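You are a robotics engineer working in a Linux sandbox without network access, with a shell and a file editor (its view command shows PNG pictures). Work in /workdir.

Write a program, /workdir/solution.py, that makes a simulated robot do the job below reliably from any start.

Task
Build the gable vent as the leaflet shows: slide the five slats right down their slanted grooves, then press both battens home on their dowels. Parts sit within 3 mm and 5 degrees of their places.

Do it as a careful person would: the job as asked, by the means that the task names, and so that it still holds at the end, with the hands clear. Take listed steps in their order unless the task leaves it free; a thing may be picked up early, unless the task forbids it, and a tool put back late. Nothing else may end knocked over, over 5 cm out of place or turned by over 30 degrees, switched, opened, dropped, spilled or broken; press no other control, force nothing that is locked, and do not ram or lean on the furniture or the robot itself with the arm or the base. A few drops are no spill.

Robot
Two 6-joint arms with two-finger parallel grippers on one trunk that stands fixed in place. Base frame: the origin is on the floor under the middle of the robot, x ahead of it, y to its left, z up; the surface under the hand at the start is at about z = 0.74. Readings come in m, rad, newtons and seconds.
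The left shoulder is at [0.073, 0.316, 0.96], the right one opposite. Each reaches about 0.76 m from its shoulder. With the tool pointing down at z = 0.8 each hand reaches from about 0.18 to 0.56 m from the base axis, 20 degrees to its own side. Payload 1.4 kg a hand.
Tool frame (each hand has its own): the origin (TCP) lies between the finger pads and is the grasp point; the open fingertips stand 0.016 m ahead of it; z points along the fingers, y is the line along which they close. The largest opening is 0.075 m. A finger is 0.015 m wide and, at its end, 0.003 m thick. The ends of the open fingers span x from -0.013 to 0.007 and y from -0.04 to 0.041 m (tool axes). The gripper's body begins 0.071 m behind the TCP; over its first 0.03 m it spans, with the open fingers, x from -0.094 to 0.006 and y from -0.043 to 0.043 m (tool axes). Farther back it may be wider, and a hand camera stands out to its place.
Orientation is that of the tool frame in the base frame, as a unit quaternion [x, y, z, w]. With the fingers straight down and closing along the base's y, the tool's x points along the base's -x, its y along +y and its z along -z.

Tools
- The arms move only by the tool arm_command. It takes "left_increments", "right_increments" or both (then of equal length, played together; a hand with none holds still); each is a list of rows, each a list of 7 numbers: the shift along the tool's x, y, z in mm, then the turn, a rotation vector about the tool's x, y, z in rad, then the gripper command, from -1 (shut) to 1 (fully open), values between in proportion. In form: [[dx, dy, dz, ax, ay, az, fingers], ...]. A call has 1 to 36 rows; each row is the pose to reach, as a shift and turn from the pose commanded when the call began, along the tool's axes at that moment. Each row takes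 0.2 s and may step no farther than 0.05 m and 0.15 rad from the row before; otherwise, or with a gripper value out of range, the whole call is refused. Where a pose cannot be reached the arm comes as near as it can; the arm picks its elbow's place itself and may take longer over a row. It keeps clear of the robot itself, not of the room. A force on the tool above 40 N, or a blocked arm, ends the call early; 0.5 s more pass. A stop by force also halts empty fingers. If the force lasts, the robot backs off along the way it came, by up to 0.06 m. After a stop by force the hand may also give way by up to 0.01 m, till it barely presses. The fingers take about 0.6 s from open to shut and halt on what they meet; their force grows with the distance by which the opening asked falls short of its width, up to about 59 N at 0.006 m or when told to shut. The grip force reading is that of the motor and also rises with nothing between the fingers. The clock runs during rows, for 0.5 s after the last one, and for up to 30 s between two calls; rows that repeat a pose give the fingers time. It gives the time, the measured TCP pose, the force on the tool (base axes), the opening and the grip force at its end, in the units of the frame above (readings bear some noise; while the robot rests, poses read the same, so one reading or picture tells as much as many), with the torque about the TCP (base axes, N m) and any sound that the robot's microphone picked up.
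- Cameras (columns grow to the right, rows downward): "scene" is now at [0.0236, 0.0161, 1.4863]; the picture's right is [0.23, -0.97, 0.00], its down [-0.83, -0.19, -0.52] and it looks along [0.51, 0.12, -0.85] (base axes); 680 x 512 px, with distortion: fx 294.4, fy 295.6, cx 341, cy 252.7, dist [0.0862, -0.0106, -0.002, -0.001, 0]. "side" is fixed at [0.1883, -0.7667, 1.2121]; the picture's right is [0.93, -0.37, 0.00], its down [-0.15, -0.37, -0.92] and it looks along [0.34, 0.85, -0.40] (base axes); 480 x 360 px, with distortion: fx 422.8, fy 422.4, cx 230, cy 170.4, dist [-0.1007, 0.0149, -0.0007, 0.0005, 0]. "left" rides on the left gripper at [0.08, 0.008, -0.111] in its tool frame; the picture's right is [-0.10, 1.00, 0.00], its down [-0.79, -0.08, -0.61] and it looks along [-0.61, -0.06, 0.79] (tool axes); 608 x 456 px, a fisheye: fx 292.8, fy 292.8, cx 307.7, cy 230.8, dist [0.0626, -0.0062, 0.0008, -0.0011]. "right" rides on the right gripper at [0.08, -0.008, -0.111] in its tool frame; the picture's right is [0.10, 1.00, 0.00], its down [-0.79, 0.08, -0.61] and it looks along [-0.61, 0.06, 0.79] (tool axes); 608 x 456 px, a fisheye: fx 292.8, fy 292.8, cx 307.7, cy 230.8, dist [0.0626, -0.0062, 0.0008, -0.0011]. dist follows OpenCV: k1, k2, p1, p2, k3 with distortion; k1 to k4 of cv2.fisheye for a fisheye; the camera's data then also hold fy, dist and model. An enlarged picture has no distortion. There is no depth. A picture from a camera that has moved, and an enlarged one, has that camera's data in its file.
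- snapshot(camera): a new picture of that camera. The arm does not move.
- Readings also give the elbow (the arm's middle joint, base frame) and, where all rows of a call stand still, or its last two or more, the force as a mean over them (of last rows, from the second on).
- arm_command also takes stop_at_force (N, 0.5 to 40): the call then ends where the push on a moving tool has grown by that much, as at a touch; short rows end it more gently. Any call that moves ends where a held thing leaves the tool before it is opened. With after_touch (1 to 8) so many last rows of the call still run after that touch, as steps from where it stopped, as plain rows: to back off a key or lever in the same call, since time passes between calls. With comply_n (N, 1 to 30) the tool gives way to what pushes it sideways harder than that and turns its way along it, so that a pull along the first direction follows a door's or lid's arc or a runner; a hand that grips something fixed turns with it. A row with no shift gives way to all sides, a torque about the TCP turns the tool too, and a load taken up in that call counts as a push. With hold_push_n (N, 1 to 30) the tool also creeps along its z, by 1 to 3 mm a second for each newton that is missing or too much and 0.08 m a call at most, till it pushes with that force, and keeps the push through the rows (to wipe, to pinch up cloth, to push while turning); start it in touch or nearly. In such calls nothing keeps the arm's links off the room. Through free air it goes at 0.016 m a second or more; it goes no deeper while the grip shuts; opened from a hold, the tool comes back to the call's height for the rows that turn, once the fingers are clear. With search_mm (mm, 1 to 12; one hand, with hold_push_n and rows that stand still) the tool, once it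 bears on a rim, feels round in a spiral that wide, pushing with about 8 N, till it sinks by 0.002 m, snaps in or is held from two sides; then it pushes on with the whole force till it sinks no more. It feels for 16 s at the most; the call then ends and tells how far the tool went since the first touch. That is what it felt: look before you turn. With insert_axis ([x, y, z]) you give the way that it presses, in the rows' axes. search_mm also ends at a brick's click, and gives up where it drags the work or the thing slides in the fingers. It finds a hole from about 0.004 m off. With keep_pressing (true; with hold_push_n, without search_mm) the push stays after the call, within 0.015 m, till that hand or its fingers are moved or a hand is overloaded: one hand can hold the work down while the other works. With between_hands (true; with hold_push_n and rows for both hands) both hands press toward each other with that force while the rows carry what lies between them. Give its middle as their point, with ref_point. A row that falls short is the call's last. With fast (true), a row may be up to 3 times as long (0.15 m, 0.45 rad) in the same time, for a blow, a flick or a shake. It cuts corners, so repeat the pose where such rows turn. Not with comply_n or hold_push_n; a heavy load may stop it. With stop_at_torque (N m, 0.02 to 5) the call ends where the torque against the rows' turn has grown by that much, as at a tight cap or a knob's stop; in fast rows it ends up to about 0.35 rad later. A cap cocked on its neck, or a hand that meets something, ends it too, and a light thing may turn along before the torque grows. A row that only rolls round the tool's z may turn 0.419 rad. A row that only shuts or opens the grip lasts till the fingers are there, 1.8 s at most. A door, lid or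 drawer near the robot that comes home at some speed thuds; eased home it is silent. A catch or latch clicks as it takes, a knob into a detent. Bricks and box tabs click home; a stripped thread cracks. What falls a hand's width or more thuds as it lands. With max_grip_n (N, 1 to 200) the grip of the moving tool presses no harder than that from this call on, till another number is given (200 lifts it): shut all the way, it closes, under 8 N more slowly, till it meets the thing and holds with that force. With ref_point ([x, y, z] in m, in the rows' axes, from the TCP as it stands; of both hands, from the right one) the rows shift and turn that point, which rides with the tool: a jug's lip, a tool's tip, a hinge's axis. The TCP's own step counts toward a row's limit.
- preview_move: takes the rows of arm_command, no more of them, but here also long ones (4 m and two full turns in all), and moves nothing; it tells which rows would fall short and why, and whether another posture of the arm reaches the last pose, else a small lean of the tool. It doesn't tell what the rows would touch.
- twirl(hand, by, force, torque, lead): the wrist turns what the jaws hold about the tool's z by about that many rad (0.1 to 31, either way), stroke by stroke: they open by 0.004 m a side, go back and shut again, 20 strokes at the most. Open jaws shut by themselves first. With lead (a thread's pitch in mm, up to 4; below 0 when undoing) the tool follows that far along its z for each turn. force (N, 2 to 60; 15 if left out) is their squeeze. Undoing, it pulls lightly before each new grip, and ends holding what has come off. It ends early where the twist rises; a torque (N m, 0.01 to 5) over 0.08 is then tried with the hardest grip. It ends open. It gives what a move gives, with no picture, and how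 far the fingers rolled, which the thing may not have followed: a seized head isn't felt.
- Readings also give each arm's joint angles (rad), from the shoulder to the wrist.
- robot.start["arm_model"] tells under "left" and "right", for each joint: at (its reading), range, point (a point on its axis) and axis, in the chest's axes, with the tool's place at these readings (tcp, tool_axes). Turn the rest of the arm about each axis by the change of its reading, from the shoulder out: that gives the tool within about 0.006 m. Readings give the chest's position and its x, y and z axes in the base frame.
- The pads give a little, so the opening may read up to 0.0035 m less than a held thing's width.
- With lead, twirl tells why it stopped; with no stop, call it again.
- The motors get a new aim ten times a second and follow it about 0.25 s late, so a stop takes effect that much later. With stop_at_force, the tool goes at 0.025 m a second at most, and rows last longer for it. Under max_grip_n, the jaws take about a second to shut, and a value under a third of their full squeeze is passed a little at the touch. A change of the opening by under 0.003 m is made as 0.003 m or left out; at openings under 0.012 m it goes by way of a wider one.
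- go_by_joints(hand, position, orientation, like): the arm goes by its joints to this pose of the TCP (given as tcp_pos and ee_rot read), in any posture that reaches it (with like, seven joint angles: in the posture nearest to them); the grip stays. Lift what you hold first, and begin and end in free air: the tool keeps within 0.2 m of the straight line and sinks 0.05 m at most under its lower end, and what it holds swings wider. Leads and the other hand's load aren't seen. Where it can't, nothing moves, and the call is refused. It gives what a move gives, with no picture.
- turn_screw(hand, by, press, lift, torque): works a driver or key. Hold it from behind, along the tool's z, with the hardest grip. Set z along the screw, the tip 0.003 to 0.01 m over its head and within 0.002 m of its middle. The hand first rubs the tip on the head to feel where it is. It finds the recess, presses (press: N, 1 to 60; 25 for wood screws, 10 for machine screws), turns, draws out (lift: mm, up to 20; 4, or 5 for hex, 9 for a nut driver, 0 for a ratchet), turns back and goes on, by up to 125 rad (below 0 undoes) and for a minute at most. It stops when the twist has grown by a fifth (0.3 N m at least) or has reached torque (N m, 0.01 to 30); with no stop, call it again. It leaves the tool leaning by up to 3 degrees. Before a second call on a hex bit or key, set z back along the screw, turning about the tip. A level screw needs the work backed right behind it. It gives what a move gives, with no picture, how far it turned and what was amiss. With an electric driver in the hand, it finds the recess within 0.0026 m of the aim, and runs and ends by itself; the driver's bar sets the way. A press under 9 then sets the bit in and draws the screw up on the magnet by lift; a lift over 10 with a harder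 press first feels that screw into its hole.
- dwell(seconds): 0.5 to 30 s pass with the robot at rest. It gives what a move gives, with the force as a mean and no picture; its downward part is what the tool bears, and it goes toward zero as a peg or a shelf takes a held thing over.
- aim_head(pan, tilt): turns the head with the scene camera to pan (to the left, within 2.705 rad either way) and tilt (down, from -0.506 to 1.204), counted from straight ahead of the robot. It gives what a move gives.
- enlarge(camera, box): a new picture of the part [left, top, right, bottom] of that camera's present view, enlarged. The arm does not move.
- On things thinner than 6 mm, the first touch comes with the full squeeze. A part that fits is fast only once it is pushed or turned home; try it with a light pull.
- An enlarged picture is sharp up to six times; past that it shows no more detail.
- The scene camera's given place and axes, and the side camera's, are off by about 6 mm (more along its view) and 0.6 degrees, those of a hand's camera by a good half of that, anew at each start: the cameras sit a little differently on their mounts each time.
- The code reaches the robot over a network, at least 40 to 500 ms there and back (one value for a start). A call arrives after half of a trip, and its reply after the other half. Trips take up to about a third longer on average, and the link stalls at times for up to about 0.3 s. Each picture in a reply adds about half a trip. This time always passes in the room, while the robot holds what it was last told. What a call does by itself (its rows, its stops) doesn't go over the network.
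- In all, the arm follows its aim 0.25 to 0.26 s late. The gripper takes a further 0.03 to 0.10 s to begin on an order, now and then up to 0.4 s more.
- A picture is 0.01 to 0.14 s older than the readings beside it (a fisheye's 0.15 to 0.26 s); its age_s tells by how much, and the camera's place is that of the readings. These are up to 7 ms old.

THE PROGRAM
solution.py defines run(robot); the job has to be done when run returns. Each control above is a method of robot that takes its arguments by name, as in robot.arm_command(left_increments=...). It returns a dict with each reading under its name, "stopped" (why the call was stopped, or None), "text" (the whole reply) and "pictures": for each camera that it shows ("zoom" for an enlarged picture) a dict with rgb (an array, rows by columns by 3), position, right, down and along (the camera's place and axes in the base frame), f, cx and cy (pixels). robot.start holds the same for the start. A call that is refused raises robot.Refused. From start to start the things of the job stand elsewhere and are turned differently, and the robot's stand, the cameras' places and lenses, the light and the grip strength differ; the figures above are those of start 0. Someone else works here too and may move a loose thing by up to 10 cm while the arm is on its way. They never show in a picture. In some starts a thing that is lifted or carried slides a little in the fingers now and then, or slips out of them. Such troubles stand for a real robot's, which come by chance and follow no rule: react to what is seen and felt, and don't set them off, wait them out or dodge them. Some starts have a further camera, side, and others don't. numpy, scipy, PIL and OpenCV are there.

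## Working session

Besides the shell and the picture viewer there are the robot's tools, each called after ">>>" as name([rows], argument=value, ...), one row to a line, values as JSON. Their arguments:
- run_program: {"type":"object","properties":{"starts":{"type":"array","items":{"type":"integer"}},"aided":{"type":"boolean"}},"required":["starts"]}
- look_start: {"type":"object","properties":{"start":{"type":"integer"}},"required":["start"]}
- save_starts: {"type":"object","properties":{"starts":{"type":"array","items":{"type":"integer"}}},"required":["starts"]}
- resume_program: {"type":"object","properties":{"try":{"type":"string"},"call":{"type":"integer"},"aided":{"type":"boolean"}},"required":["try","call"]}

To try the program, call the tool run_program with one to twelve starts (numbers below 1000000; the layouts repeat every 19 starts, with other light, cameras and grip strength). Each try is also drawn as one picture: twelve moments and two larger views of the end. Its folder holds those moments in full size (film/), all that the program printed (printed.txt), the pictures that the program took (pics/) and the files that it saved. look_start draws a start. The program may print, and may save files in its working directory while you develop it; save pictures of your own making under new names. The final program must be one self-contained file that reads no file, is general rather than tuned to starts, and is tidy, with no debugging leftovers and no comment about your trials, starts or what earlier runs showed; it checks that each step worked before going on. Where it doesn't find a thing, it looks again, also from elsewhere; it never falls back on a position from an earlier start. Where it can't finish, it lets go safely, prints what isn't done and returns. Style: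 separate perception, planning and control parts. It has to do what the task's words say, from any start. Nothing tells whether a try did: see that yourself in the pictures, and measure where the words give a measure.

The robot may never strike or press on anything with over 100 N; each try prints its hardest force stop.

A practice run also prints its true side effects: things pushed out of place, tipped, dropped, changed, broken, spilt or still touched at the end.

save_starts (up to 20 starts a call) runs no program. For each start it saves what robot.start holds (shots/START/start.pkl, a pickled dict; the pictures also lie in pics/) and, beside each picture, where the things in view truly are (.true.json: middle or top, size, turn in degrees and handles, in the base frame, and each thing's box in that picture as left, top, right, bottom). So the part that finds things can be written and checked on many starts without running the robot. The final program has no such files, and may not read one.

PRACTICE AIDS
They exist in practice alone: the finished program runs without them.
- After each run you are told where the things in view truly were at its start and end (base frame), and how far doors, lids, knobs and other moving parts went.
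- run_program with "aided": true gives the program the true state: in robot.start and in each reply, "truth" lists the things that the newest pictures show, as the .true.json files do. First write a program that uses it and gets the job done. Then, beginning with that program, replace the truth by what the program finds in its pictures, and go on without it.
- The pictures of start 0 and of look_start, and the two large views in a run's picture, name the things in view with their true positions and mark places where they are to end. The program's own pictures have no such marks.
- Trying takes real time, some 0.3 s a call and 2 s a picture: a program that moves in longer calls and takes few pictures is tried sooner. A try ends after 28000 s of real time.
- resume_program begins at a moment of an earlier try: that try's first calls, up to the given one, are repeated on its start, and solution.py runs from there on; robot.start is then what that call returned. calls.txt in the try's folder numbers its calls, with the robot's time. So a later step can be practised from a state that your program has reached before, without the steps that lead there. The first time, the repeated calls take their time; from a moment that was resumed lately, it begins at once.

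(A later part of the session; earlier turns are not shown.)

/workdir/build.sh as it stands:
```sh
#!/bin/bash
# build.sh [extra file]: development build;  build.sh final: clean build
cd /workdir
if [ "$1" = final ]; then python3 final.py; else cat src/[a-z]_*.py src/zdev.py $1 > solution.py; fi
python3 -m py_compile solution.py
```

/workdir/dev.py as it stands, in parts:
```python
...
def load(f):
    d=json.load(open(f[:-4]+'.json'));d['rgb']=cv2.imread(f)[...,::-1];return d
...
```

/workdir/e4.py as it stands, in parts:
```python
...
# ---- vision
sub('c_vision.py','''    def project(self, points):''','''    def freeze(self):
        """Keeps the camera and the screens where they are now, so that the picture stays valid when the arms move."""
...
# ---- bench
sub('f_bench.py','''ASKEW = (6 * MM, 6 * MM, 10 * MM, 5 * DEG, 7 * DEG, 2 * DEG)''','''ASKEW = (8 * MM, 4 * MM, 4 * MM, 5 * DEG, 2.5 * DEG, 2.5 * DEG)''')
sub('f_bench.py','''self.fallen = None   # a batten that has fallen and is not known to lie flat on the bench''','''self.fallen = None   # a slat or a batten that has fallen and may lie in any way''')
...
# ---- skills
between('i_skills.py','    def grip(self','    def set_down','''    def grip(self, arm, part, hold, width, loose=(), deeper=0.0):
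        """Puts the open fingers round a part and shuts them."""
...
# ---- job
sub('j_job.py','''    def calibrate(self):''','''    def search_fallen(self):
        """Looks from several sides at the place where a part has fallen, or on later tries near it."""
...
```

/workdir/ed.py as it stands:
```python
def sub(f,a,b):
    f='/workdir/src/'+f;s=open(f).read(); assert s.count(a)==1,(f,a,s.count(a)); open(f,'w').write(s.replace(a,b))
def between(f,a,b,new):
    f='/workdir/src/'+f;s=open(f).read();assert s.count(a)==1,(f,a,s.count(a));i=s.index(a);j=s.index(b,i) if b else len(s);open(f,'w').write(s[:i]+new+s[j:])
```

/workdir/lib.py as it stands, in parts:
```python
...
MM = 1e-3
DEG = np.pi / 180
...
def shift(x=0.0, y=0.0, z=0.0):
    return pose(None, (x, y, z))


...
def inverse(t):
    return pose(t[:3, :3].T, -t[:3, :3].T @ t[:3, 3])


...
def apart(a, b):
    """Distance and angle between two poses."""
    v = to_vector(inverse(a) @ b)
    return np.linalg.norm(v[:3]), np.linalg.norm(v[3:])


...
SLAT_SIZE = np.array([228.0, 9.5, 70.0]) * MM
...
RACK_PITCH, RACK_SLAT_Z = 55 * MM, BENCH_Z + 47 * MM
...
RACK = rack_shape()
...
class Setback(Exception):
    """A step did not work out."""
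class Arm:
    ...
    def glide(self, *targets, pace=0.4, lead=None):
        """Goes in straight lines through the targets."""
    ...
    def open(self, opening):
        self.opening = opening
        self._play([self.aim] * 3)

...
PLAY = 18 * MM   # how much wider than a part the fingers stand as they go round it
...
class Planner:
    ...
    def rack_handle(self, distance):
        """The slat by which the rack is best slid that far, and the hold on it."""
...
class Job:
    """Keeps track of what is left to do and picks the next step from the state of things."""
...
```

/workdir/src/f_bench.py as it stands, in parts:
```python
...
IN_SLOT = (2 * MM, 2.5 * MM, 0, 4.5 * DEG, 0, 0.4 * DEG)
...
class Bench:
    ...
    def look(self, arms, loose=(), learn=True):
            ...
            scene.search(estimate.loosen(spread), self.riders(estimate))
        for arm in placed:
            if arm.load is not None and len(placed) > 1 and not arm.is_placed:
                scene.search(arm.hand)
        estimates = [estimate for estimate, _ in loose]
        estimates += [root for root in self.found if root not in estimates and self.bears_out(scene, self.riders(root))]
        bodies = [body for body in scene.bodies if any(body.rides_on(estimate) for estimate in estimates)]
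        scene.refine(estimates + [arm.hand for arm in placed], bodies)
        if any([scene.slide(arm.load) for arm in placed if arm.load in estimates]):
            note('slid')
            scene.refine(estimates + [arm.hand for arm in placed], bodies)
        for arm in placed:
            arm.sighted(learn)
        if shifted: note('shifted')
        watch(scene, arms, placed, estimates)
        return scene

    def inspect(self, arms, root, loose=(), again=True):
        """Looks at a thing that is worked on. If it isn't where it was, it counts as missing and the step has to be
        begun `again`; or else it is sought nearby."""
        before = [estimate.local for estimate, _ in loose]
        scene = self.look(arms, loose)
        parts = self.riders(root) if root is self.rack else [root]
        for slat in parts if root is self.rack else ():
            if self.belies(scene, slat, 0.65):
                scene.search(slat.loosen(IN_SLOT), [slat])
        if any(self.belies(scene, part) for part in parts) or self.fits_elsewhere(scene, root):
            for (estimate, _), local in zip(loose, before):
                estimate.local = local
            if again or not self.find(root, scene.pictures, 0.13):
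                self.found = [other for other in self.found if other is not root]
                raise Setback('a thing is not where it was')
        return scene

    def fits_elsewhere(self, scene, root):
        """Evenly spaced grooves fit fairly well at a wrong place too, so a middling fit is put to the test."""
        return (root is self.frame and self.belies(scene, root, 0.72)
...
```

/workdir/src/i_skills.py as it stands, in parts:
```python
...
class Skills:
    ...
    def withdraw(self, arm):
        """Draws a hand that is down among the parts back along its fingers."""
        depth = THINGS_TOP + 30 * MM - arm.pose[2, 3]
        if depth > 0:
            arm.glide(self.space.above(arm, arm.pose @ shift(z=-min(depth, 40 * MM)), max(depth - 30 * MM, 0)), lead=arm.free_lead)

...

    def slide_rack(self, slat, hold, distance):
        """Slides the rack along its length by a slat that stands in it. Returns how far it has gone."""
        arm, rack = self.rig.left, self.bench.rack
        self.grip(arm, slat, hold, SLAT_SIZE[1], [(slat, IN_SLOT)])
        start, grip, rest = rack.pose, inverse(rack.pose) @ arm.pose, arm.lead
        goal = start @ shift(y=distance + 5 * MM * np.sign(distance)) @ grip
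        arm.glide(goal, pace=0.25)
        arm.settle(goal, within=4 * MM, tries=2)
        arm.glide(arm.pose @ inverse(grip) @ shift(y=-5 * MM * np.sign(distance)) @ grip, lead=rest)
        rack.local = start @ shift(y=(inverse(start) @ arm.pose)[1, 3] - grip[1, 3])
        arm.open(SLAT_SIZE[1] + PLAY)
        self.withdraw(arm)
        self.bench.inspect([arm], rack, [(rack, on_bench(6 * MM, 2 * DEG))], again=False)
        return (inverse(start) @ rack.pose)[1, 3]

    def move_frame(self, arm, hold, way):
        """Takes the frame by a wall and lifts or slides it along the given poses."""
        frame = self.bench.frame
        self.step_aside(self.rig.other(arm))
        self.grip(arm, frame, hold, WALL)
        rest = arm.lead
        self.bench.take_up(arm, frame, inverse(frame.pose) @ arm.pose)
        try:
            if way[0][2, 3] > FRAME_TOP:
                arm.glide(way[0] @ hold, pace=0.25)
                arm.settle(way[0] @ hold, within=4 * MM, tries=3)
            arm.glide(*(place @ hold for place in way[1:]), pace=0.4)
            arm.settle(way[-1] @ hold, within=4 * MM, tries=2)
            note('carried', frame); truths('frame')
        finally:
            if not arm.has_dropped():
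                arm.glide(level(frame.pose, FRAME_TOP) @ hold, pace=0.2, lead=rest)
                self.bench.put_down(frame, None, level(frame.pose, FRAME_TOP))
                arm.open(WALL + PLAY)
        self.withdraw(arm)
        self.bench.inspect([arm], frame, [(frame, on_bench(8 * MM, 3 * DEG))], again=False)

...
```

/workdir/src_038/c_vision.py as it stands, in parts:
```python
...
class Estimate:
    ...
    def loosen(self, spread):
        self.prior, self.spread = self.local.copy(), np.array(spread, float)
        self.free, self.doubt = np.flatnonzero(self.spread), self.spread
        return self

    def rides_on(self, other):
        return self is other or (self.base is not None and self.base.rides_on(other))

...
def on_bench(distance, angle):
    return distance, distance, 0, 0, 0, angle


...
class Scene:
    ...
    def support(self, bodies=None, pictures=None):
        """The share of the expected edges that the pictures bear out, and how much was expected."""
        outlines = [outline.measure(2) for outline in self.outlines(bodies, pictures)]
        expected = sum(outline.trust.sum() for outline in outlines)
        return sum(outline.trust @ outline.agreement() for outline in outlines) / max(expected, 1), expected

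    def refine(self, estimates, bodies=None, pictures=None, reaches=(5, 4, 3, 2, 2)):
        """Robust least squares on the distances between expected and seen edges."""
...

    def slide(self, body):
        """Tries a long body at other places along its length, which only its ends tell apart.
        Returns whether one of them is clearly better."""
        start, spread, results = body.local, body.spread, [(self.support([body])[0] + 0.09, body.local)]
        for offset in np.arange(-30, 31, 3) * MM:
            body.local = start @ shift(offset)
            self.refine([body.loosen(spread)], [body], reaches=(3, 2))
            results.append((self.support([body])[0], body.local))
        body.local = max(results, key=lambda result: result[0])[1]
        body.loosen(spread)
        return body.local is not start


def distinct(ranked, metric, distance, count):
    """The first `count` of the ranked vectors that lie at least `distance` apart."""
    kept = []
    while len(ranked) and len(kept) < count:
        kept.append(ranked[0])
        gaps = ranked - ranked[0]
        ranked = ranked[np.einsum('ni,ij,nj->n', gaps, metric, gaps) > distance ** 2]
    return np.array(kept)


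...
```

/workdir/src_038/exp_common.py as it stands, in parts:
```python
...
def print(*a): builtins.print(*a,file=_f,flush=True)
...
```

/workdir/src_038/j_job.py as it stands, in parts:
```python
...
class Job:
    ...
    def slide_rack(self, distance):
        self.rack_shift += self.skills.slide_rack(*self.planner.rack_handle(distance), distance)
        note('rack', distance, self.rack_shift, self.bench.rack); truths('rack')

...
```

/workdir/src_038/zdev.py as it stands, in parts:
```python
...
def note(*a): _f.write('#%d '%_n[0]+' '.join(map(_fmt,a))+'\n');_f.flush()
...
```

```bash
cd /workdir; cat > t41.py <<'E'
import pickle,numpy as np
np.set_printoptions(precision=2,suppress=True,linewidth=200)
R=sum([pickle.load(open('t40_%d.pkl'%i,'rb')) for i in (0,1)],[])
OFF=np.arange(-120,121,4);Z=30
for kind in ('held slat','held batt','loose','rack'):
    Q=[r for r in R if r[0]==kind and not ('start78' in r[1] and 238<r[2]<640)]
    far=np.abs(OFF)>=12
    print(kind,len(Q),'time',np.mean([r[4] for r in Q]).round(2),'share0',np.percentile([r[3][Z,0] for r in Q],[0,10,50,100]),'exp',np.percentile([r[3][Z,1] for r in Q],[0,10,50,100]))
    fp=np.array([r[3][far,0].max()-r[3][Z,0] for r in Q]);print('  best wrong - true share',np.percentile(fp,[0,50,90,95,100]))
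    m=lambda r:(r[3][:,0]-.5)*r[3][:,1]
    fp=np.array([m(r)[far].max()-m(r)[Z] for r in Q]);print('  best wrong - true merit',np.percentile(fp,[0,50,90,95,100]))
    for lo,hi in ((12,28),(32,60),(64,100)):
        w=(np.abs(OFF)>=lo)&(np.abs(OFF)<=hi)
        d=np.concatenate([r[3][Z,0]-r[3][w,0] for r in Q]);e=np.concatenate([m(r)[Z]-m(r)[w] for r in Q])
        print('  true - wrong',lo,hi,np.percentile(d,[1,5,25,50]),'merit',np.percentile(e,[1,5,25,50]))
for r in R:
    if 'start78' in r[1] and 238<r[2]<640 and r[0] in('loose','held batt'): k=r[3][:,0].argmax();print(r[0],r[2],r[3][Z],OFF[k],r[3][k])
E
python3 t41.py
```

```text
held slat 72 time 1.16 share0 [0.79 0.82 0.9  0.98] exp [26.99 34.06 39.35 46.17]
  best wrong - true share [-0.37 -0.2  -0.08 -0.06 -0.03]
  best wrong - true merit [-15.08  -8.4   -4.28  -3.19  -0.86]
  true - wrong 12 28 [0.06 0.12 0.25 0.31] merit [ 2.78  5.31  9.45 12.09]
  true - wrong 32 60 [0.13 0.19 0.31 0.37] merit [ 5.9   7.63 12.09 14.79]
  true - wrong 64 100 [0.2  0.25 0.34 0.41] merit [ 7.25  9.56 13.41 16.27]
held batt 68 time 1.44 share0 [0.74 0.8  0.88 0.95] exp [33.16 38.44 57.98 78.6 ]
  best wrong - true share [-0.26 -0.16 -0.08  0.01  0.06]
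  best wrong - true merit [-18.99 -10.31  -4.66  -3.5   -0.98]
  true - wrong 12 28 [0.1  0.13 0.18 0.23] merit [ 3.86  5.92  8.09 13.22]
  true - wrong 32 60 [0.11 0.14 0.23 0.29] merit [ 6.48  7.45 10.83 16.41]
  true - wrong 64 100 [0.07 0.17 0.26 0.35] merit [ 6.2   9.26 14.08 20.48]
loose 43 time 0.66 share0 [0.74 0.83 0.88 0.96] exp [14.35 15.67 23.6  29.96]
  best wrong - true share [-0.22 -0.    0.01  0.02  0.04]
  best wrong - true merit [-5.16 -2.31  0.2   0.26  0.38]
  true - wrong 12 28 [-0.03 -0.    0.01  0.17] merit [-0.17 -0.02  0.33  3.85]
  true - wrong 32 60 [-0.01  0.    0.14  0.23] merit [-0.15  0.04  2.42  5.26]
  true - wrong 64 100 [0.   0.15 0.25 0.29] merit [0.09 2.92 4.54 6.24]
rack 72 time 1.79 share0 [0.79 0.85 0.89 0.97] exp [ 14.07  14.86  72.44 131.58]
  best wrong - true share [-0.16 -0.08  0.01  0.02  0.08]
  best wrong - true merit [-24.43  -6.43   0.13   0.16   0.26]
  true - wrong 12 28 [-0.01 -0.    0.08  0.15] merit [-0.16 -0.    1.57 11.08]
  true - wrong 32 60 [-0.01  0.03  0.11  0.17] merit [-0.1   0.53  2.3  12.78]
  true - wrong 64 100 [0.02 0.08 0.18 0.24] merit [ 0.8   1.26  3.48 17.98]
held batt 500 [ 0.72 39.62] 56 [ 0.83 57.56]
held batt 528 [ 0.55 45.86] 48 [ 0.86 46.43]
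held batt 255 [ 0.65 40.48] 64 [ 0.85 60.33]
held batt 496 [ 0.73 39.59] 52 [ 0.83 56.99]
loose 242 [ 0.55 14.35] 72 [ 0.67 20.11]
loose 240 [ 0.72 17.26] 72 [ 0.81 23.25]
loose 419 [ 0.93 15.43] 28 [ 0.94 15.3 ]
loose 417 [ 0.92 24.11] 0 [ 0.92 24.11]
```

```bash
cd /workdir; python3 - <<'E'
from ed import *
between('c_vision.py','    def slide(self, body):','def distinct(','''    def slide(self, estimate):
        """Tries long parts at other places along their length, which only their ends tell apart.
        Returns whether one of these is clearly better."""
        bodies = [body for body in self.bodies if body.rides_on(estimate)]
        start, spread = estimate.local, estimate.spread
        first, expected = self.support(bodies)
        results = [((first - 0.5) * expected + 2, start)]
        for offset in np.arange(-104, 105, 4) * MM if first < 0.9 else ():
            estimate.local = start @ shift(offset)
            self.refine([estimate.loosen(spread)], bodies, reaches=(3, 2))
            share, expected = self.support(bodies)
            if share > max(first + 0.05, 0.62):
                results.append(((share - 0.5) * expected, estimate.local))
        estimate.local = max(results, key=lambda result: result[0])[1]
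        estimate.loosen(spread)
        return estimate.local is not start


''')
sub('f_bench.py','''        if any([scene.slide(arm.load) for arm in placed if arm.load in estimates]):
''','''        if placed and any([scene.slide(estimate) for estimate, _ in loose if not estimate.rides_on(self.frame)]):
''')
sub('f_bench.py','''                raise Setback('a thing is not where it was')
        return scene
''','''                raise Setback('a thing is not where it was')
        elif any(abs((inverse(local) @ estimate.local)[0, 3]) > 30 * MM for (estimate, _), local in zip(loose, before)):
            raise Setback('a thing has slid a long way')
        return scene
''')
between('i_skills.py','    def slide_rack(self','    def move_frame(','''    def slide_rack(self, slat, hold, distance):
        """Slides the rack along its length by a slat that stands in it."""
        arm, rack = self.rig.left, self.bench.rack
        self.grip(arm, slat, hold, SLAT_SIZE[1], [(slat, IN_SLOT)])
        start, grip, rest = rack.pose, inverse(rack.pose) @ arm.pose, arm.lead
        give = shift(y=5 * MM * np.sign(distance))
        goal = start @ shift(y=distance) @ give @ grip
        try:
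            arm.glide(goal, pace=0.25)
            if apart(arm.pose, goal)[0] > 4 * MM:
                arm.glide(goal)
            arm.glide(arm.pose @ inverse(give @ grip) @ grip, lead=rest)
        finally:
            rack.local = start @ shift(y=(inverse(start) @ arm.pose)[1, 3] - grip[1, 3])
        arm.open(SLAT_SIZE[1] + PLAY)
        self.withdraw(arm)
        self.bench.inspect([arm], rack, [(rack, on_bench(6 * MM, 2 * DEG))], again=False)

''')
sub('j_job.py','''        self.rack_shift += self.skills.slide_rack(*self.planner.rack_handle(distance), distance)
''','''        """Keeps count of how far the rack has gone, even if the move is cut short."""
        start = self.bench.rack.pose
        try:
            self.skills.slide_rack(*self.planner.rack_handle(distance), distance)
        finally:
            self.rack_shift += (inverse(start) @ self.bench.rack.pose)[1, 3]
''')
E
grep -n "rack_shift" src/*.py; cat inj5.py; cat inj1.py
```

```text
src/j_job.py:23:        self.rack_shift = 0.0
src/j_job.py:94:        move = self.planner.frame_move(free, grooves, stiles, thrifty=self.rack_shift == 0 and len(free) == 2,
src/j_job.py:127:            self.rack_shift += (inverse(start) @ self.bench.rack.pose)[1, 3]
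src/j_job.py:128:        note('rack', distance, self.rack_shift, self.bench.rack); truths('rack')
src/j_job.py:133:        pull = self.planner.rack_pull(groove) if others else self.rack_shift * (self.rack_shift < -25 * MM)
src/j_job.py:194:        if self.rack_shift < -25 * MM and self.bench.racked():
src/j_job.py:195:            self.slide_rack(-self.rack_shift)

# ---- fault injection (development only): parts fall in the lift or on their way
_cnt={};_rng=np.random.default_rng();_lift={'slat':{1,5},'batten':{1}};_way={'slat':{3},'batten':{2}}
def _drop(arm):
    note('INJECTED DROP',arm.load)
    arm.open(arm.gap+14*MM);load,arm.load=arm.load,None
    arm.glide(arm.pose@shift(z=-25*MM));arm.close();arm.load=load
    raise Setback('injected')
def _count(key):
    _cnt[key]=_cnt.get(key,0)+1;return _cnt[key]
_pick=Skills.pick_up
def _pick2(self,arm,part,hold,rise,loose=()):
    kind='slat' if part.shape is SLAT else 'batten'
    if _count(kind+'lift') in _lift[kind]:
        _pick(self,arm,part,hold,_rng.uniform(31*MM,rise),loose);_drop(arm)
    _pick(self,arm,part,hold,rise,loose)
Skills.pick_up=_pick2
_travel=Arm.travel
def _travel2(self,path):
    if self.load is not None and self.load.shape in(SLAT,BATTEN) and 'fit_' in ''.join(f.name for f in __import__('traceback').extract_stack()):
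        kind='slat' if self.load.shape is SLAT else 'batten'
        if _count(kind) in _way[kind]:
            u=_rng.uniform(.05,1.);k=int(u*len(path));P=[self.joints,*path];k=min(k,len(path)-1)
            _travel(self,list(path[:k])+[P[k]+(u*len(path)-k)*(P[k+1]-P[k])]);_drop(self)
    return _travel(self,path)
Arm.travel=_travel2

# ---- fault injection (development only)
_cnt={}
def _hit(k):
    _cnt[k]=_cnt.get(k,0)+1;return _cnt[k]
def _drop(arm):
    arm.open(arm.gap+14*MM);load,arm.load=arm.load,None
    arm.glide(arm.pose@shift(z=-25*MM));arm.close();arm.load=load
    note('INJECTED DROP',arm.gap);truths('slat' if arm.side=='left' else 'batten')
    raise Setback('injected')
_glide=Arm.glide
def _glide2(self,*t,**k):
    if self.load is not None and len(t)==2 and self.load.shape is SLAT:
        n=_hit('lift slat')
        if n in(1,3):
            _glide(self,shift(z=(12 if n==1 else 40)*MM)@self.pose);_drop(self)
    if self.load is not None and len(t)==5 and self.load.shape is SLAT:
        if _hit('entry')==3: _glide(self,*t,**k);_drop(self)
    if self.load is not None and len(t)==2 and self.load.shape is BATTEN:
        if _hit('lift batten')==1: _glide(self,*t,**k);_drop(self)
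    return _glide(self,*t,**k)
Arm.glide=_glide2
_fs=Job.fit_slat
def _fs2(self,g):
    if g==1 and _hit('park slat')==1: note('INJECTED PARK');return self.park_loads()
    return _fs(self,g)
Job.fit_slat=_fs2
_fb=Job.fit_batten
def _fb2(self,g):
    if _hit('park batten')==2: note('INJECTED PARK');return self.park_loads()
    return _fb(self,g)
Job.fit_batten=_fb2
_press=Arm.press
def _press2(self,f,l):
    if self.load is not None and _hit('press')<=3: return
    return _press(self,f,l)
Arm.press=_press2
_h=Skills.heights
def _h2(self,part):
    h=_h(self,part)
    if part.shape is SLAT and _hit('heights')in(1,6): note('INJECTED STUCK');return h+(3*MM,4*MM)
    return h
Skills.heights=_h2
```

```bash
cd /workdir; cat src/g_plan.py; sed -n 1,231p src/h_grips.py
```

```text
# =============================================================================
# Planning: clearance, paths and places to look from
# =============================================================================

FINGERS_DOWN = turn('y', np.pi)
THINGS_TOP = BENCH_Z + 0.09


@functools.lru_cache(None)
def skin_of(solids, spacing):
    return np.vstack([solid.skin(spacing) for solid in solids])


def gap_to_stand(points):
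    return np.maximum(points[..., 0] - STAND_FRONT, points[..., 2] - STAND_TOP)


def in_sight(cameras, point):
    """For each pose of a hand camera, whether a point lies in the part of its picture that the gripper leaves free."""
    x, y, z = unit(np.einsum('nji,nj->ni', cameras[:, :3, :3], point - cameras[:, :3, 3])).T
    return (y > -0.65) & (y < np.minimum(np.abs(x) - 0.17, 0.45)) & (z > 0.57)


class Space:
    """Answers where an arm and its load may go."""

    GAP = 20 * MM     # kept to everything on a long way
    BERTH = 35 * MM   # kept to the other arm on top of that
    # Where the gripper, its camera and the wrist stand out farthest, in the tool's axes.
    EXTREMES = np.array([(-95, -45, -71), (-95, 45, -71), (100, 0, -113), (-44, 0, -170), (-44, 0, -270)]) * MM

    def __init__(self, bench):
        self.bench, self.rig = bench, bench.rig
        self.random = np.random.default_rng(0)
        self.setbacks = 0   # in a row

    def strain(self, arm, tools):
        """How hard tool poses are for an arm: 0 where it has room to spare, infinite where it can't take them."""
        room = arm.room_at(tools)
        extremes = apply_each(tools, self.EXTREMES)
        gap = (np.minimum(gap_to_stand(extremes), extremes[..., 0] - TRUNK_FRONT) - (0, 0, 0.02, 0.04, 0.04)).min(-1)
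        cost = sum(slope * np.maximum(enough - room, 0) for enough, slope in ((0.35, 4), (0.25, 6), (0.14, 40)))
        return np.where((room < 0.07) | (gap < 10 * MM), np.inf, cost + 25 * np.maximum(0.04 - gap, 0))

    def whims(self, shape):
        """Random costs that grow with the setbacks, so that a choice which has failed isn't made again and again."""
        return 0.2 * self.setbacks * self.random.normal(size=shape)

    def resting(self):
        return solids_of(body for body in self.bench.bodies() if not self.bench.is_held(body))

    def far_limit(self):
        """Nothing goes farther back than the parts lie or the work needs: the leaflet stands there."""
        return max([self.bench.front + self.bench.WORK_DEPTH]
                   + [apply(place, solid.corners)[:, 0].max() + 10 * MM for place, solid in self.resting()])

    def carried(self, arm):
        """Surface points of the arm's load, in the tool's axes."""
        points = [apply(inverse(arm.pose) @ body.pose, skin_of(tuple(body.shape.solids), 9 * MM))
                  for body in self.bench.bodies() if body.rides_on(arm.hand)]
        return np.vstack(points + [np.zeros((0, 3))])

    def partner(self, arm):
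        """The other arm and its load as obstacles."""
        other = self.rig.other(arm)
        load = solids_of(body for body in self.bench.bodies() if body.rides_on(other.hand))
        return [(estimate.pose, solid) for estimate, solid in other.solids()] + load

    def gauge(self, arm, partner=None, berth=BERTH):
        """A function that gives the least gap which the arm keeps at given joint readings."""
        things, partner, far = self.resting(), partner or self.partner(arm), self.far_limit()
        floor = THINGS_TOP if self.bench.missing() else BENCH_Z
        gripper = gripper_solids(round(max(arm.gap, arm.opening), 3))
        on_tool = np.vstack([skin_of(tuple(gripper[:4]), 16 * MM), skin_of(tuple(gripper[4:]), 8 * MM), self.carried(arm)])

        def clearance(joints):
            links = [apply(place, skin_of((solid,), 35 * MM)) for place, solid in zip(arm.calibration.links(joints), LINKS)]
            hand = apply(arm.calibration.tool(joints), on_tool)
            points = np.vstack([hand, *links[1:]])
            return min(points[:, 2].min() - floor, far + 20 * MM - points[:, 0].max(),
                       gap_to_stand(points).min(), hand[:, 0].min() - TRUNK_FRONT,
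                       nearest(points[points[:, 2] < THINGS_TOP + 0.05], things),
                       nearest(np.vstack([points, links[0]]), partner, berth + 0.03) - berth)

        return clearance

    def route(self, arm, target):
        """Joint readings that lead to a tool pose, or None. Paths grow from both ends until two of them meet."""
        start, goal, clearance = arm.joints, arm.calibration.joints(target), self.gauge(arm)
        tight = [(end, clearance(end) - 2 * MM) for end in (start, goal)]
        if arm.calibration.room(goal) < 0 or tight[1][1] < -2 * MM:
            return None

        def steps(a, b):
            return np.linspace(a, b, int(np.abs(b - a).max() / 0.04) + 2)[1:]

        def free(a, b):
            return all(clearance(q) >= min(self.GAP, *(gap + 0.04 * np.abs(q - end).max() for end, gap in tight))
                       for q in self.random.permutation(steps(a, b)))

        trees, refusals = ([[start]], [[goal]]), 0
        for attempt in range(240):
            grown, other = trees[attempt % 2], trees[1 - attempt % 2]
            path = grown[self.random.integers(len(grown))]
            if attempt:
                via = self._stray(arm, path[-1], other[0][0], 0.2 + attempt / 100)
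                if arm.calibration.room(via) < 0.06 or not free(path[-1], via):
                    continue
                path = path + [via]
                grown.append(path)
            rest = min(other, key=lambda p: np.linalg.norm(p[-1] - path[-1]))
            if free(path[-1], rest[-1]):
                corners = (path + rest[::-1])[::-1 if attempt % 2 else 1]
                for index in reversed(range(1, len(corners) - 1)):
                    if not refusals and free(corners[index - 1], corners[index + 1]):
                        del corners[index]
                if arm.may_follow(np.vstack(list(map(steps, corners, corners[1:])))):
                    return corners[1:]
                refusals += 1
                if refusals > 3:
                    break
        return None

    def _stray(self, arm, joints, toward, boldness):
        """Joint readings near the given ones: the hand higher up, or drawn in and part of the way on."""
        if self.random.random() < 0.3:
            return arm.calibration.joints(self.above(arm, arm.calibration.tool(joints), self.random.uniform(0.03, 0.1)))
        tuck = self.random.uniform(0, 0.5) * np.array([0, -1, 0.6, 0.3, 0, 0])
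        return joints + self.random.uniform(0, 0.7) * (toward - joints) + tuck + self.random.normal(size=6) * 0.25 * boldness

    @staticmethod
    def above(arm, tool, rise):
        """A pose over the given one, drawn back toward the shoulder as far as the arm's reach asks for."""
        inward = unit((arm.model.base - tool[:3, 3]) * (1, 1, 0))
        places = np.array([shift(*(inward * back + (0, 0, rise))) for back in np.linspace(0, 0.75 * rise, 7)]) @ tool
        return places[np.argmax(np.minimum(arm.room_at(places), min(0.25, arm.room_at(tool)) - 0.02))]

    @staticmethod
    def aside(arm):
        """Where a hand is out of the way and out of the head camera's view of the bench."""
        return shift(0.29, -0.52 * arm.model.sign, 1.0) @ turn('y', -10 * DEG) @ FINGERS_DOWN

    def viewpoints(self, arm, spot, toward, distance, landmarks=(), keep_clear=(), berth=BERTH):
        """Differing tool poses, best first, from which the hand camera sees a spot from about the direction `toward`.
        `landmarks` are (point, cost of not seeing it) pairs."""
        partner = list(keep_clear) or self.partner(arm)
        offsets = np.array([(turn('z', a) @ turn('y', b))[:3, 2] for b in np.arange(0, 61, 12) * DEG
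                            for a in np.linspace(0, 2 * np.pi, int(12 * np.sin(b) / 0.4) + 1, endpoint=False)])
        scales = np.repeat((0.85, 1.0, 1.2, 1.45, 1.7), len(offsets))
        offsets = np.tile(offsets, (5, 1))
        right = unit(np.cross((0.1, 1.0, 0.0), -offsets))
        eyes = np.array([pose(np.c_[r, np.cross(-o, r), -o], spot + o * distance * s) for r, o, s in zip(right, offsets, scales)])
        costs = np.arccos(np.clip(offsets @ unit(np.array(toward)), -1, 1)) + 1.5 * np.abs(np.log(scales))
        costs += self.whims(costs.shape)
        # How far the spot lies over and beside the picture's middle.
        glances = np.array([(18, 0), (30, 0), (8, 0), (-4, 0), (22, -18), (22, 18), (5, -30), (5, 30)]) * DEG
        aims = turn('z', np.arange(0, 360, 15) * DEG)[:, None] @ turn('y', -glances[:, 1]) @ turn('x', -glances[:, 0])
        cameras = (eyes[:, None] @ aims.reshape(-1, 4, 4)).reshape(-1, 4, 4)
        eye = np.arange(len(cameras)) // (len(cameras) // len(eyes))
        tools = cameras @ inverse(arm.lens.local)
        joints = arm.calibration.joints(tools)
        room = arm.calibration.room(joints)
        cameras, eye, tools, joints, room = (values[room > 0.12] for values in (cameras, eye, tools, joints, room))
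        costs = costs[eye] + 1.5 * np.maximum(0.35 - room, 0) + 0.08 * np.abs(joints - arm.joints).max(1)
        for point, cost in [(spot, 0.3), *landmarks]:
            hidden = np.any([solid.hides(apply(inverse(place), point), apply(inverse(place), eyes[:, :3, 3]), 0)
                             for place, solid in partner], 0)
            costs += cost * (hidden[eye] | ~in_sight(cameras, point))
        clearance, given = self.gauge(arm, partner, berth), []
        for batch in np.array_split(np.argsort(costs), len(costs) // 500 + 1):
            for index in batch[self._may_pass(arm, joints[batch], partner, berth + self.GAP)][:40]:
                if all(np.abs(joints[index] - other).max() > 0.4 for other in given) and clearance(joints[index]) > self.GAP:
                    given.append(joints[index])
                    yield tools[index]

    @staticmethod
    def _may_pass(arm, joints, obstacles, gap):
        """A rough test for many joint readings at once: the indices of those at which the arm's corners keep the gap."""
        places = [*arm.calibration.links(joints)[1:], *[arm.calibration.tool(joints)] * 5]
        solids = [*LINKS[1:], *gripper_solids(FULL_OPENING)[:3], *gripper_solids(FULL_OPENING)[4::4]]
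        points = np.concatenate([apply_each(place, solid.corners) for place, solid in zip(places, solids)], 1)
        index = np.flatnonzero(points[..., 2].min(1) > BENCH_Z)
        for place, solid in obstacles:
            index = index[solid.distance(apply(inverse(place), points[index])).min(1) > gap]
        return index


# =============================================================================
# Planning: how to hold the parts, and where the frame and the rack have to stand
# =============================================================================

FINGERTIP = 17 * MM
SLAT_GRIP_Z = SLAT_SIZE[2] / 2 - 4 * MM
BATTEN_GRIP_Z = 21 * MM - BATTEN_SIZE[2] / 2
WALL_GRIP_Z = -16 * MM
POISED, LET_GO = 120 * MM, np.arange(14, 44, 3) * MM   # heights of a slat over its seat, along the groove
# One corner dips into its groove and is pushed against the groove's back; then the other end follows.
SLAT_ENTRY = ((110.5 * MM, 58 * MM, 5 * DEG), (110.5 * MM, 36 * MM, 5 * DEG), (118.5 * MM, 36 * MM, 5 * DEG),
              (118 * MM, 30 * MM, 2 * DEG), (116 * MM, 24 * MM, 0, -1 * MM), (114 * MM, 18 * MM, 0, 0))
SLAT_RELEASE_OPENING = 18 * MM
PLAY = 18 * MM   # how much wider than a part the fingers stand as they go round it
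SLAT_SLANT, BATTEN_SLANT = 4 * DEG, 9 * DEG


def holds(offsets, height, leans):
    """Tool poses in the axes of a part that lies along x and is taken from above, and how awkward each one is."""
    pairs = list(itertools.product(np.array(offsets) * MM, np.array(leans) * DEG))
    return (np.array([shift(offset, 0, height) @ turn('y', lean) @ FINGERS_DOWN for offset, lean in pairs]),
            np.array([abs(offset) / 0.1 + abs(lean) / (60 * DEG) for offset, lean in pairs]))


SLAT_HOLDS = holds((0, -30, 30), SLAT_GRIP_Z, (0, -10, 10, -20))
BATTEN_HOLDS = holds((0, -30, 30, -60, 60), BATTEN_GRIP_Z, (0, -12, 12, -24, 24))
WALL_HOLDS = holds((0, -40, 40, -80, 80), WALL_GRIP_Z, (0, -20, 20))
PUSHES = np.array([shift(offset * MM) @ turn('x', tilt * DEG) @ turn('y', lean * DEG) @ turn('z', yaw * DEG) @ FINGERS_DOWN
                   for offset, tilt, lean, yaw in itertools.product(range(-105, 106, 15), (0, -15, 15, -30),
                                                                    (0, -12, 12, -24, 24), range(0, 360, 90))])
# Poses in the air over the bench at which a part may pass from hand to hand.
MEETINGS = np.array([flat(x, y, z, yaw * DEG) @ turn('y', pitch * DEG) for x, y, z, yaw, pitch in itertools.product(
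    (0.36, 0.42, 0.48), (-0.1, 0, 0.1), (0.94, 1.0), range(0, 360, 30), (-25, 0, 25))])
MEETINGS = (MEETINGS[:, None] @ turn('x', np.arange(0, 360, 15) * DEG)).reshape(-1, 4, 4)
APPROACH = shift(z=-75 * MM)
RAILS = [shift(y=side * (FRAME_SIZE[1] - WALL) / 2) for side in (-1, 1)]
STILES = [shift(side * (FRAME_SIZE[0] - WALL) / 2) @ turn('z', 90 * DEG) for side in (-1, 1)]


def face_of(hold):
    """Which of a part's faces a tool pose in its axes comes from; 0 is the top."""
    return int(np.argmin(FACES[:, :3, 2] @ hold[:3, 2]))


def size_from(face, part):
    """A part's length, width and thickness for a hand that comes from that face."""
    return part.shape.size @ np.abs(FACES[face, :3, :3])


def opening_for(width):
    return min(round(width + PLAY, 3), FULL_OPENING)


def slat_entry(side, outward, height, roll, across=-1.8 * MM):
    """A slat's pose in its seat's axes, given by the lower corner of the end that goes in first."""
    return (shift(side * outward, across, height) @ turn('y', side * roll)
            @ shift(-side * SLAT_SIZE[0] / 2, 0, SLAT_SIZE[2] / 2))


def cheapest(options, costs):
    if not np.isfinite(costs).any():
        raise Setback('a step is out of reach')
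    return options[np.unravel_index(np.argmin(costs), costs.shape)]


def release_height(groove, hold):
    """How far over its seat a slat has to be let go for the gripper to stay clear of the frame."""
    points = skin_of(tuple(gripper_solids(SLAT_RELEASE_OPENING)), 5 * MM)
    walls = [(np.eye(4), solid) for solid in FRAME.solids]
    return next((height for height in LET_GO
                 if nearest(apply(slat_seat(groove) @ shift(z=height) @ hold, points), walls) > 4 * MM), LET_GO[-1])


def footprint(body, over=0.0):
    """Points that cover in plan what of a body stands higher than `over` on the bench."""
    points = apply(body.pose, skin_of(tuple(body.shape.solids), 30 * MM))
    points = points[points[:, 2] > BENCH_Z + over]
    return points[np.unique(np.round(points[:, :2] / (8 * MM)), axis=0, return_index=True)[1]]


def outline_gaps(frames, points):
    """For each frame pose, the distance in plan from the frame to the nearest of the points."""
    gaps = np.full(len(frames), np.inf)
    for point in points:
        local = np.einsum('nji,nj->ni', frames[:, :2, :2], point[:2] - frames[:, :2, 3])
        gaps = np.minimum(gaps, (np.abs(local) - FRAME_SIZE[:2] / 2).max(1))
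    return gaps


def crowding(part, tools, width, boxes, size):
    """The cost of the open gripper's nearness to a box on the bench: poses of the box x tool poses in the part's axes."""
    points = apply_each(tools, skin_of(tuple(gripper_solids(width + PLAY)), 12 * MM))
    low = np.ma.masked_where(points[..., 2:].repeat(2, -1) > BENCH_Z + size[2] + 4 * MM - part.pose[2, 3], points[..., :2])
    least, most = (np.reshape(bound(-2).filled(0), (-1, 2)) for bound in (low.min, low.max))
    boxes = inverse(part.pose) @ boxes
    offsets, halves, axes = boxes[:, None, :2, 3] - (least + most) / 2, (most - least) / 2, boxes[:, :2, :2]
    gaps = np.maximum(np.abs(offsets) - halves - np.abs(axes)[:, None] @ size[:2] / 2,
                      np.abs(offsets @ axes) - halves @ np.abs(axes) - size[:2] / 2).max(-1)
    return np.where(gaps < 2 * MM, np.inf, 100 * np.maximum(8 * MM - gaps, 0)).reshape(-1, *tools.shape[:-2])


class Planner:
    """Chooses holds, and places for the frame and the rack, so that every step is within the arms' reach."""

    LATER = 2.5             # the cost of a batten that needs a further move of the frame
    MEANWHILE = 6.0         # the cost of holding a batten while the frame is moved
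    MOVE = 0.6              # the cost of one move of the frame
    LIFTS = ((40 * MM, 0.0), (110 * MM, 0.7), (0.0, 0.4))

    def __init__(self, space):
        self.space, self.bench, self.rig, self.strain = space, space.bench, space.rig, space.strain
        self.goals = []   # where the frame has been sent for the sake of the present part

    def fitting(self, arm, seats, stages, usual, fresh):
        """The cost of bringing a part to each seat by way of some poses: seats x holds x the part's two ways round.
        Unless a fresh part is meant, the hold that the arm has on its load is the only one."""
        tools, costs = usual if fresh or arm.load is None else (inverse(arm.load.local)[None], np.zeros(1))
        ways = [seats[:, None, None] @ (stage @ EITHER_END @ tools[:, None]) for stage in stages]
        return np.max([self.strain(arm, way) for way in ways], 0) + costs[:, None]

    def slat_fitting(self, frames, groove):
        stages = shift(z=LET_GO[2]), slat_entry(-1, *SLAT_ENTRY[0]), slat_entry(1, *SLAT_ENTRY[0])
        return self.fitting(self.rig.left, frames @ slat_seat(groove), stages, SLAT_HOLDS, False)

    def batten_fitting(self, frames, stile, fresh=False):
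        costs = self.fitting(self.rig.right, frames @ batten_seat(stile), (shift(), shift(z=35 * MM)), BATTEN_HOLDS, fresh)
        return np.minimum(costs, self.MEANWHILE + BATTEN_HOLDS[1][:, None]) if fresh else costs

    def taking(self, arm, place, usual, slant):
        """The ways to take a resting part with each usual hold, and their costs.
        The fingers may come in askew by `slant`: the part rights itself as they shut."""
        slants, pivot = np.repeat([0, -slant, slant], 2), shift(z=usual[0][0, 2, 3])
        tools = (pivot @ turn('x', slants) @ np.tile(EITHER_END, (3, 1, 1)) @ inverse(pivot))[:, None] @ usual[0]
        costs = np.maximum(self.strain(arm, place @ tools), self.strain(arm, shift(z=25 * MM) @ place @ tools))
        return tools, costs + 3.5 * np.abs(slants)[:, None]

    def slat_holds(self, place, groove):
        """The holds on a slat that stands in the rack, and what it costs to take and fit it with each."""
        tools, costs = self.taking(self.rig.left, place, SLAT_HOLDS, SLAT_SLANT)
        return tools, costs + self.slat_fitting(self.bench.frame.pose[None], groove)[0].min(1)

    def batten_taking(self, batten, frames):
        """The ways to take a batten, and their costs for each frame pose."""
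        tools, costs = self.taking(self.rig.right, batten.pose, BATTEN_HOLDS, BATTEN_SLANT)
        other = self.bench.battens[batten is self.bench.battens[0]]
        size = FRAME_SIZE + (0, 0, BATTEN_SIZE[2])
        if other.base is self.bench.frame:
            frames, size = frames @ shift(np.sign(other.local[0, 3]) * 4.5 * MM), size + (9 * MM, 0, 0)
        elif other.base is None:
            costs = costs + np.minimum(crowding(batten, tools, BATTEN_SIZE[1], other.pose[None], BATTEN_SIZE), 1.0)
        return tools, costs + crowding(batten, tools, BATTEN_SIZE[1], frames, size)

    def batten_hold(self, batten, stile):
        tools, (costs,) = self.batten_taking(batten, self.bench.frame.pose[None])
        return cheapest(tools, costs + self.batten_fitting(self.bench.frame.pose[None], stile, fresh=True)[0].min(1))

    def is_ready(self, arm):
        """Whether an arm holds its load as it has to for fitting it."""
        return arm is self.rig.fitter(arm.load) and face_of(inverse(arm.load.local)) == 0

    def lies_as_usual(self, part):
        """Whether a fallen part is a batten that lies flat on the bench, where its arm reaches it."""
        distance, angle = apart(part.pose, level(part.pose, BATTEN_Z))
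        return (part.shape is BATTEN and distance < 5 * MM and angle < 3 * DEG
                and np.isfinite(self.taking(self.rig.right, part.pose, BATTEN_HOLDS, BATTEN_SLANT)[1]).any())

    def holds_from(self, face, arm, part):
        """Holds on a part from one face, in that face's axes. Their costs include the steps that would have to follow."""
        frame, is_fitter, (_, width, thickness) = self.bench.frame.pose[None], arm is self.rig.fitter(part), size_from(face, part)
        if is_fitter and face == 0:
            costs = ([self.slat_fitting(frame, self.bench.empty_grooves()[0])] if part.shape is SLAT
                     else [self.batten_fitting(frame, stile, fresh=True) for stile in self.bench.empty_stiles()])
            return (SLAT_HOLDS if part.shape is SLAT else BATTEN_HOLDS)[0], np.minimum(np.min(costs, (0, 1, 3)), 3.0)
        tools, costs = holds((0, -40, 40, -80, 80) if is_fitter else (-60, 60, -85, 85), thickness / 2 - 4 * MM, (0, -20, 20))
        if thickness < 20 * MM:
            tools, costs = np.vstack([tools, shift(z=25 * MM - thickness) @ tools]), np.r_[costs, costs + 1]
        return tools, costs + 2 + 2 * is_fitter + 3 * (opening_for(width) == FULL_OPENING)

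    def picking_up(self, part):
        """The arm and the hold by which a fallen part is best picked up."""
        others, options = [body for body in self.bench.bodies() if body is not part], []
        for arm, face in itertools.product(self.rig.arms, np.flatnonzero((part.pose @ FACES)[:, 2, 2] > 0.3)):
            usual, width = self.holds_from(face, arm, part), size_from(face, part)[1]
            tools, costs = self.taking(arm, part.pose @ FACES[face], usual, SLAT_SLANT if width > 40 * MM else BATTEN_SLANT)
            costs = costs + usual[1] + self.space.whims(costs.shape)
            for tool, cost in zip(FACES[face] @ tools[np.isfinite(costs)], costs[np.isfinite(costs)]):
                gap = min(self._leeway(part.pose @ tool @ shift(z=-back), width, others) - back / 15 for back in (0, 0.03, 0.06))
                if gap > -3 * MM:
                    options.append((cost + 1000 * max(1 * MM - gap, 0), arm, tool))
        if not options:
            raise Setback('the fallen part lies where no hand gets at it')
        return min(options, key=lambda option: option[0])[1:]

    def meeting(self, giver):
        """The pose in the air at which a load is best passed to the other hand, and the hold by which that one takes it."""
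        taker, part, given = self.rig.other(giver), giver.load, inverse(giver.load.local)
        gripper = [(given, solid) for solid in gripper_solids(opening_for(giver.gap))]
        options = [(FACES[face] @ end @ tool, cost, skin_of(tuple(gripper_solids(opening_for(size_from(face, part)[1]))), 12 * MM))
                   for face in ((0,) if taker is self.rig.fitter(part) else (1, 2, 3)) for end in EITHER_END
                   for tool, cost in zip(*self.holds_from(face, taker, part))]
        options = [(tool, cost) for tool, cost, skin in options if nearest(apply(tool, skin), gripper) > 12 * MM]
        tools, costs = np.array([tool for tool, _ in options]).reshape(-1, 4, 4), np.array([cost for _, cost in options])
        strains = np.maximum(self.strain(giver, MEETINGS @ given), self.strain(giver, MEETINGS @ given @ APPROACH))
        places, strains = MEETINGS[np.isfinite(strains), None], strains[np.isfinite(strains), None]
        costs = costs + strains + np.maximum(self.strain(taker, places @ tools), self.strain(taker, places @ tools @ APPROACH))
        costs = costs + 3 * places[..., 2, 3] + self.space.whims(costs.shape)
        alone = self.space.gauge(giver, taker.solids_at(self.space.aside(taker)))
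        for i, j in zip(*np.unravel_index(np.argsort(costs, axis=None)[:300], costs.shape)):
            place, hold = places[i, 0], tools[j]
            if np.isfinite(costs[i, j]) and alone(giver.calibration.joints(place @ given)) > self.space.GAP:
                clearance = self.space.gauge(taker, giver.solids_at(place @ given) + [(place, part.shape.solids[0])])
                if clearance(taker.calibration.joints(place @ hold @ APPROACH)) > 6 * MM:
                    note('meeting', giver.side, costs[i, j], place, md(to_vector(given)), md(to_vector(hold)))
                    return place, hold
        raise Setback('the hands find no place to meet')

    def _pulls(self, frames):
        """For each pull of the rack toward the robot: the pose of its farthest slat, and which frame poses allow it."""
        rack, slats = self.bench.rack.pose, self.bench.racked()
        outline = apply(inverse(rack), np.vstack([footprint(body) for body in (self.bench.rack, *slats)]))
        allowed = np.ones(len(frames), bool)
        least_gap = np.minimum(12 * MM, outline_gaps(frames, apply(rack, outline)))
        for pull in np.arange(0, 131, 10) * MM:
            moved = rack @ shift(y=-pull)
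            if pull:
                on_bench_yet = apply(moved, (0, outline[:, 1].min(), 0))[0] > self.bench.front - 35 * MM
                allowed = allowed & on_bench_yet & (outline_gaps(frames, apply(moved, outline)) >= least_gap)
            yield pull, moved @ slats[-1].local, allowed
```

```bash
cd /workdir; cat > inj6.py <<'E'

# ---- fault injection (development only): a thing is not where it is believed to be
_cnt={};_rng=np.random.default_rng()
def _count(key):
    _cnt[key]=_cnt.get(key,0)+1;return _cnt[key]
def _disturb(root,along):
    d=_rng.uniform(15,90)*MM*_rng.choice([-1,1]);a=0 if along else _rng.uniform(0,np.pi)
    if root.shape is RACK and not along and _rng.random()<.5: d,a=np.sign(d)*RACK_PITCH,np.pi/2
    root.local=root.local@shift(d*np.cos(a),d*np.sin(a));note('INJECTED MOVE',root,d*np.cos(a),d*np.sin(a))
_fs=Job.fetch_slat
def _fs2(self,g):
    if g in(3,1) and _count(g)==1: _disturb(self.bench.rack,g==3)
    return _fs(self,g)
Job.fetch_slat=_fs2
_fb=Job.fetch_batten
def _fb2(self,b,s):
    if _count(b)==1: _disturb(b,True)
    return _fb(self,b,s)
Job.fetch_batten=_fb2
_is=Job.fit_slat
def _is2(self,g):
    if g==2 and _count('held slat')==1:
        d=_rng.uniform(15,50)*MM*_rng.choice([-1,1]);p=self.rig.left.load;p.local=p.local@shift(d);note('INJECTED SLIDE',d)
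    return _is(self,g)
Job.fit_slat=_is2
_ib=Job.fit_batten
def _ib2(self,g):
    if len(self.home)==6 and _count('held batten')==1:
        d=_rng.uniform(15,70)*MM*_rng.choice([-1,1]);p=self.rig.right.load;p.local=p.local@shift(d);note('INJECTED SLIDE',d)
    return _ib(self,g)
Job.fit_batten=_ib2
E
./build.sh inj6.py
```

```text
(no output)
```

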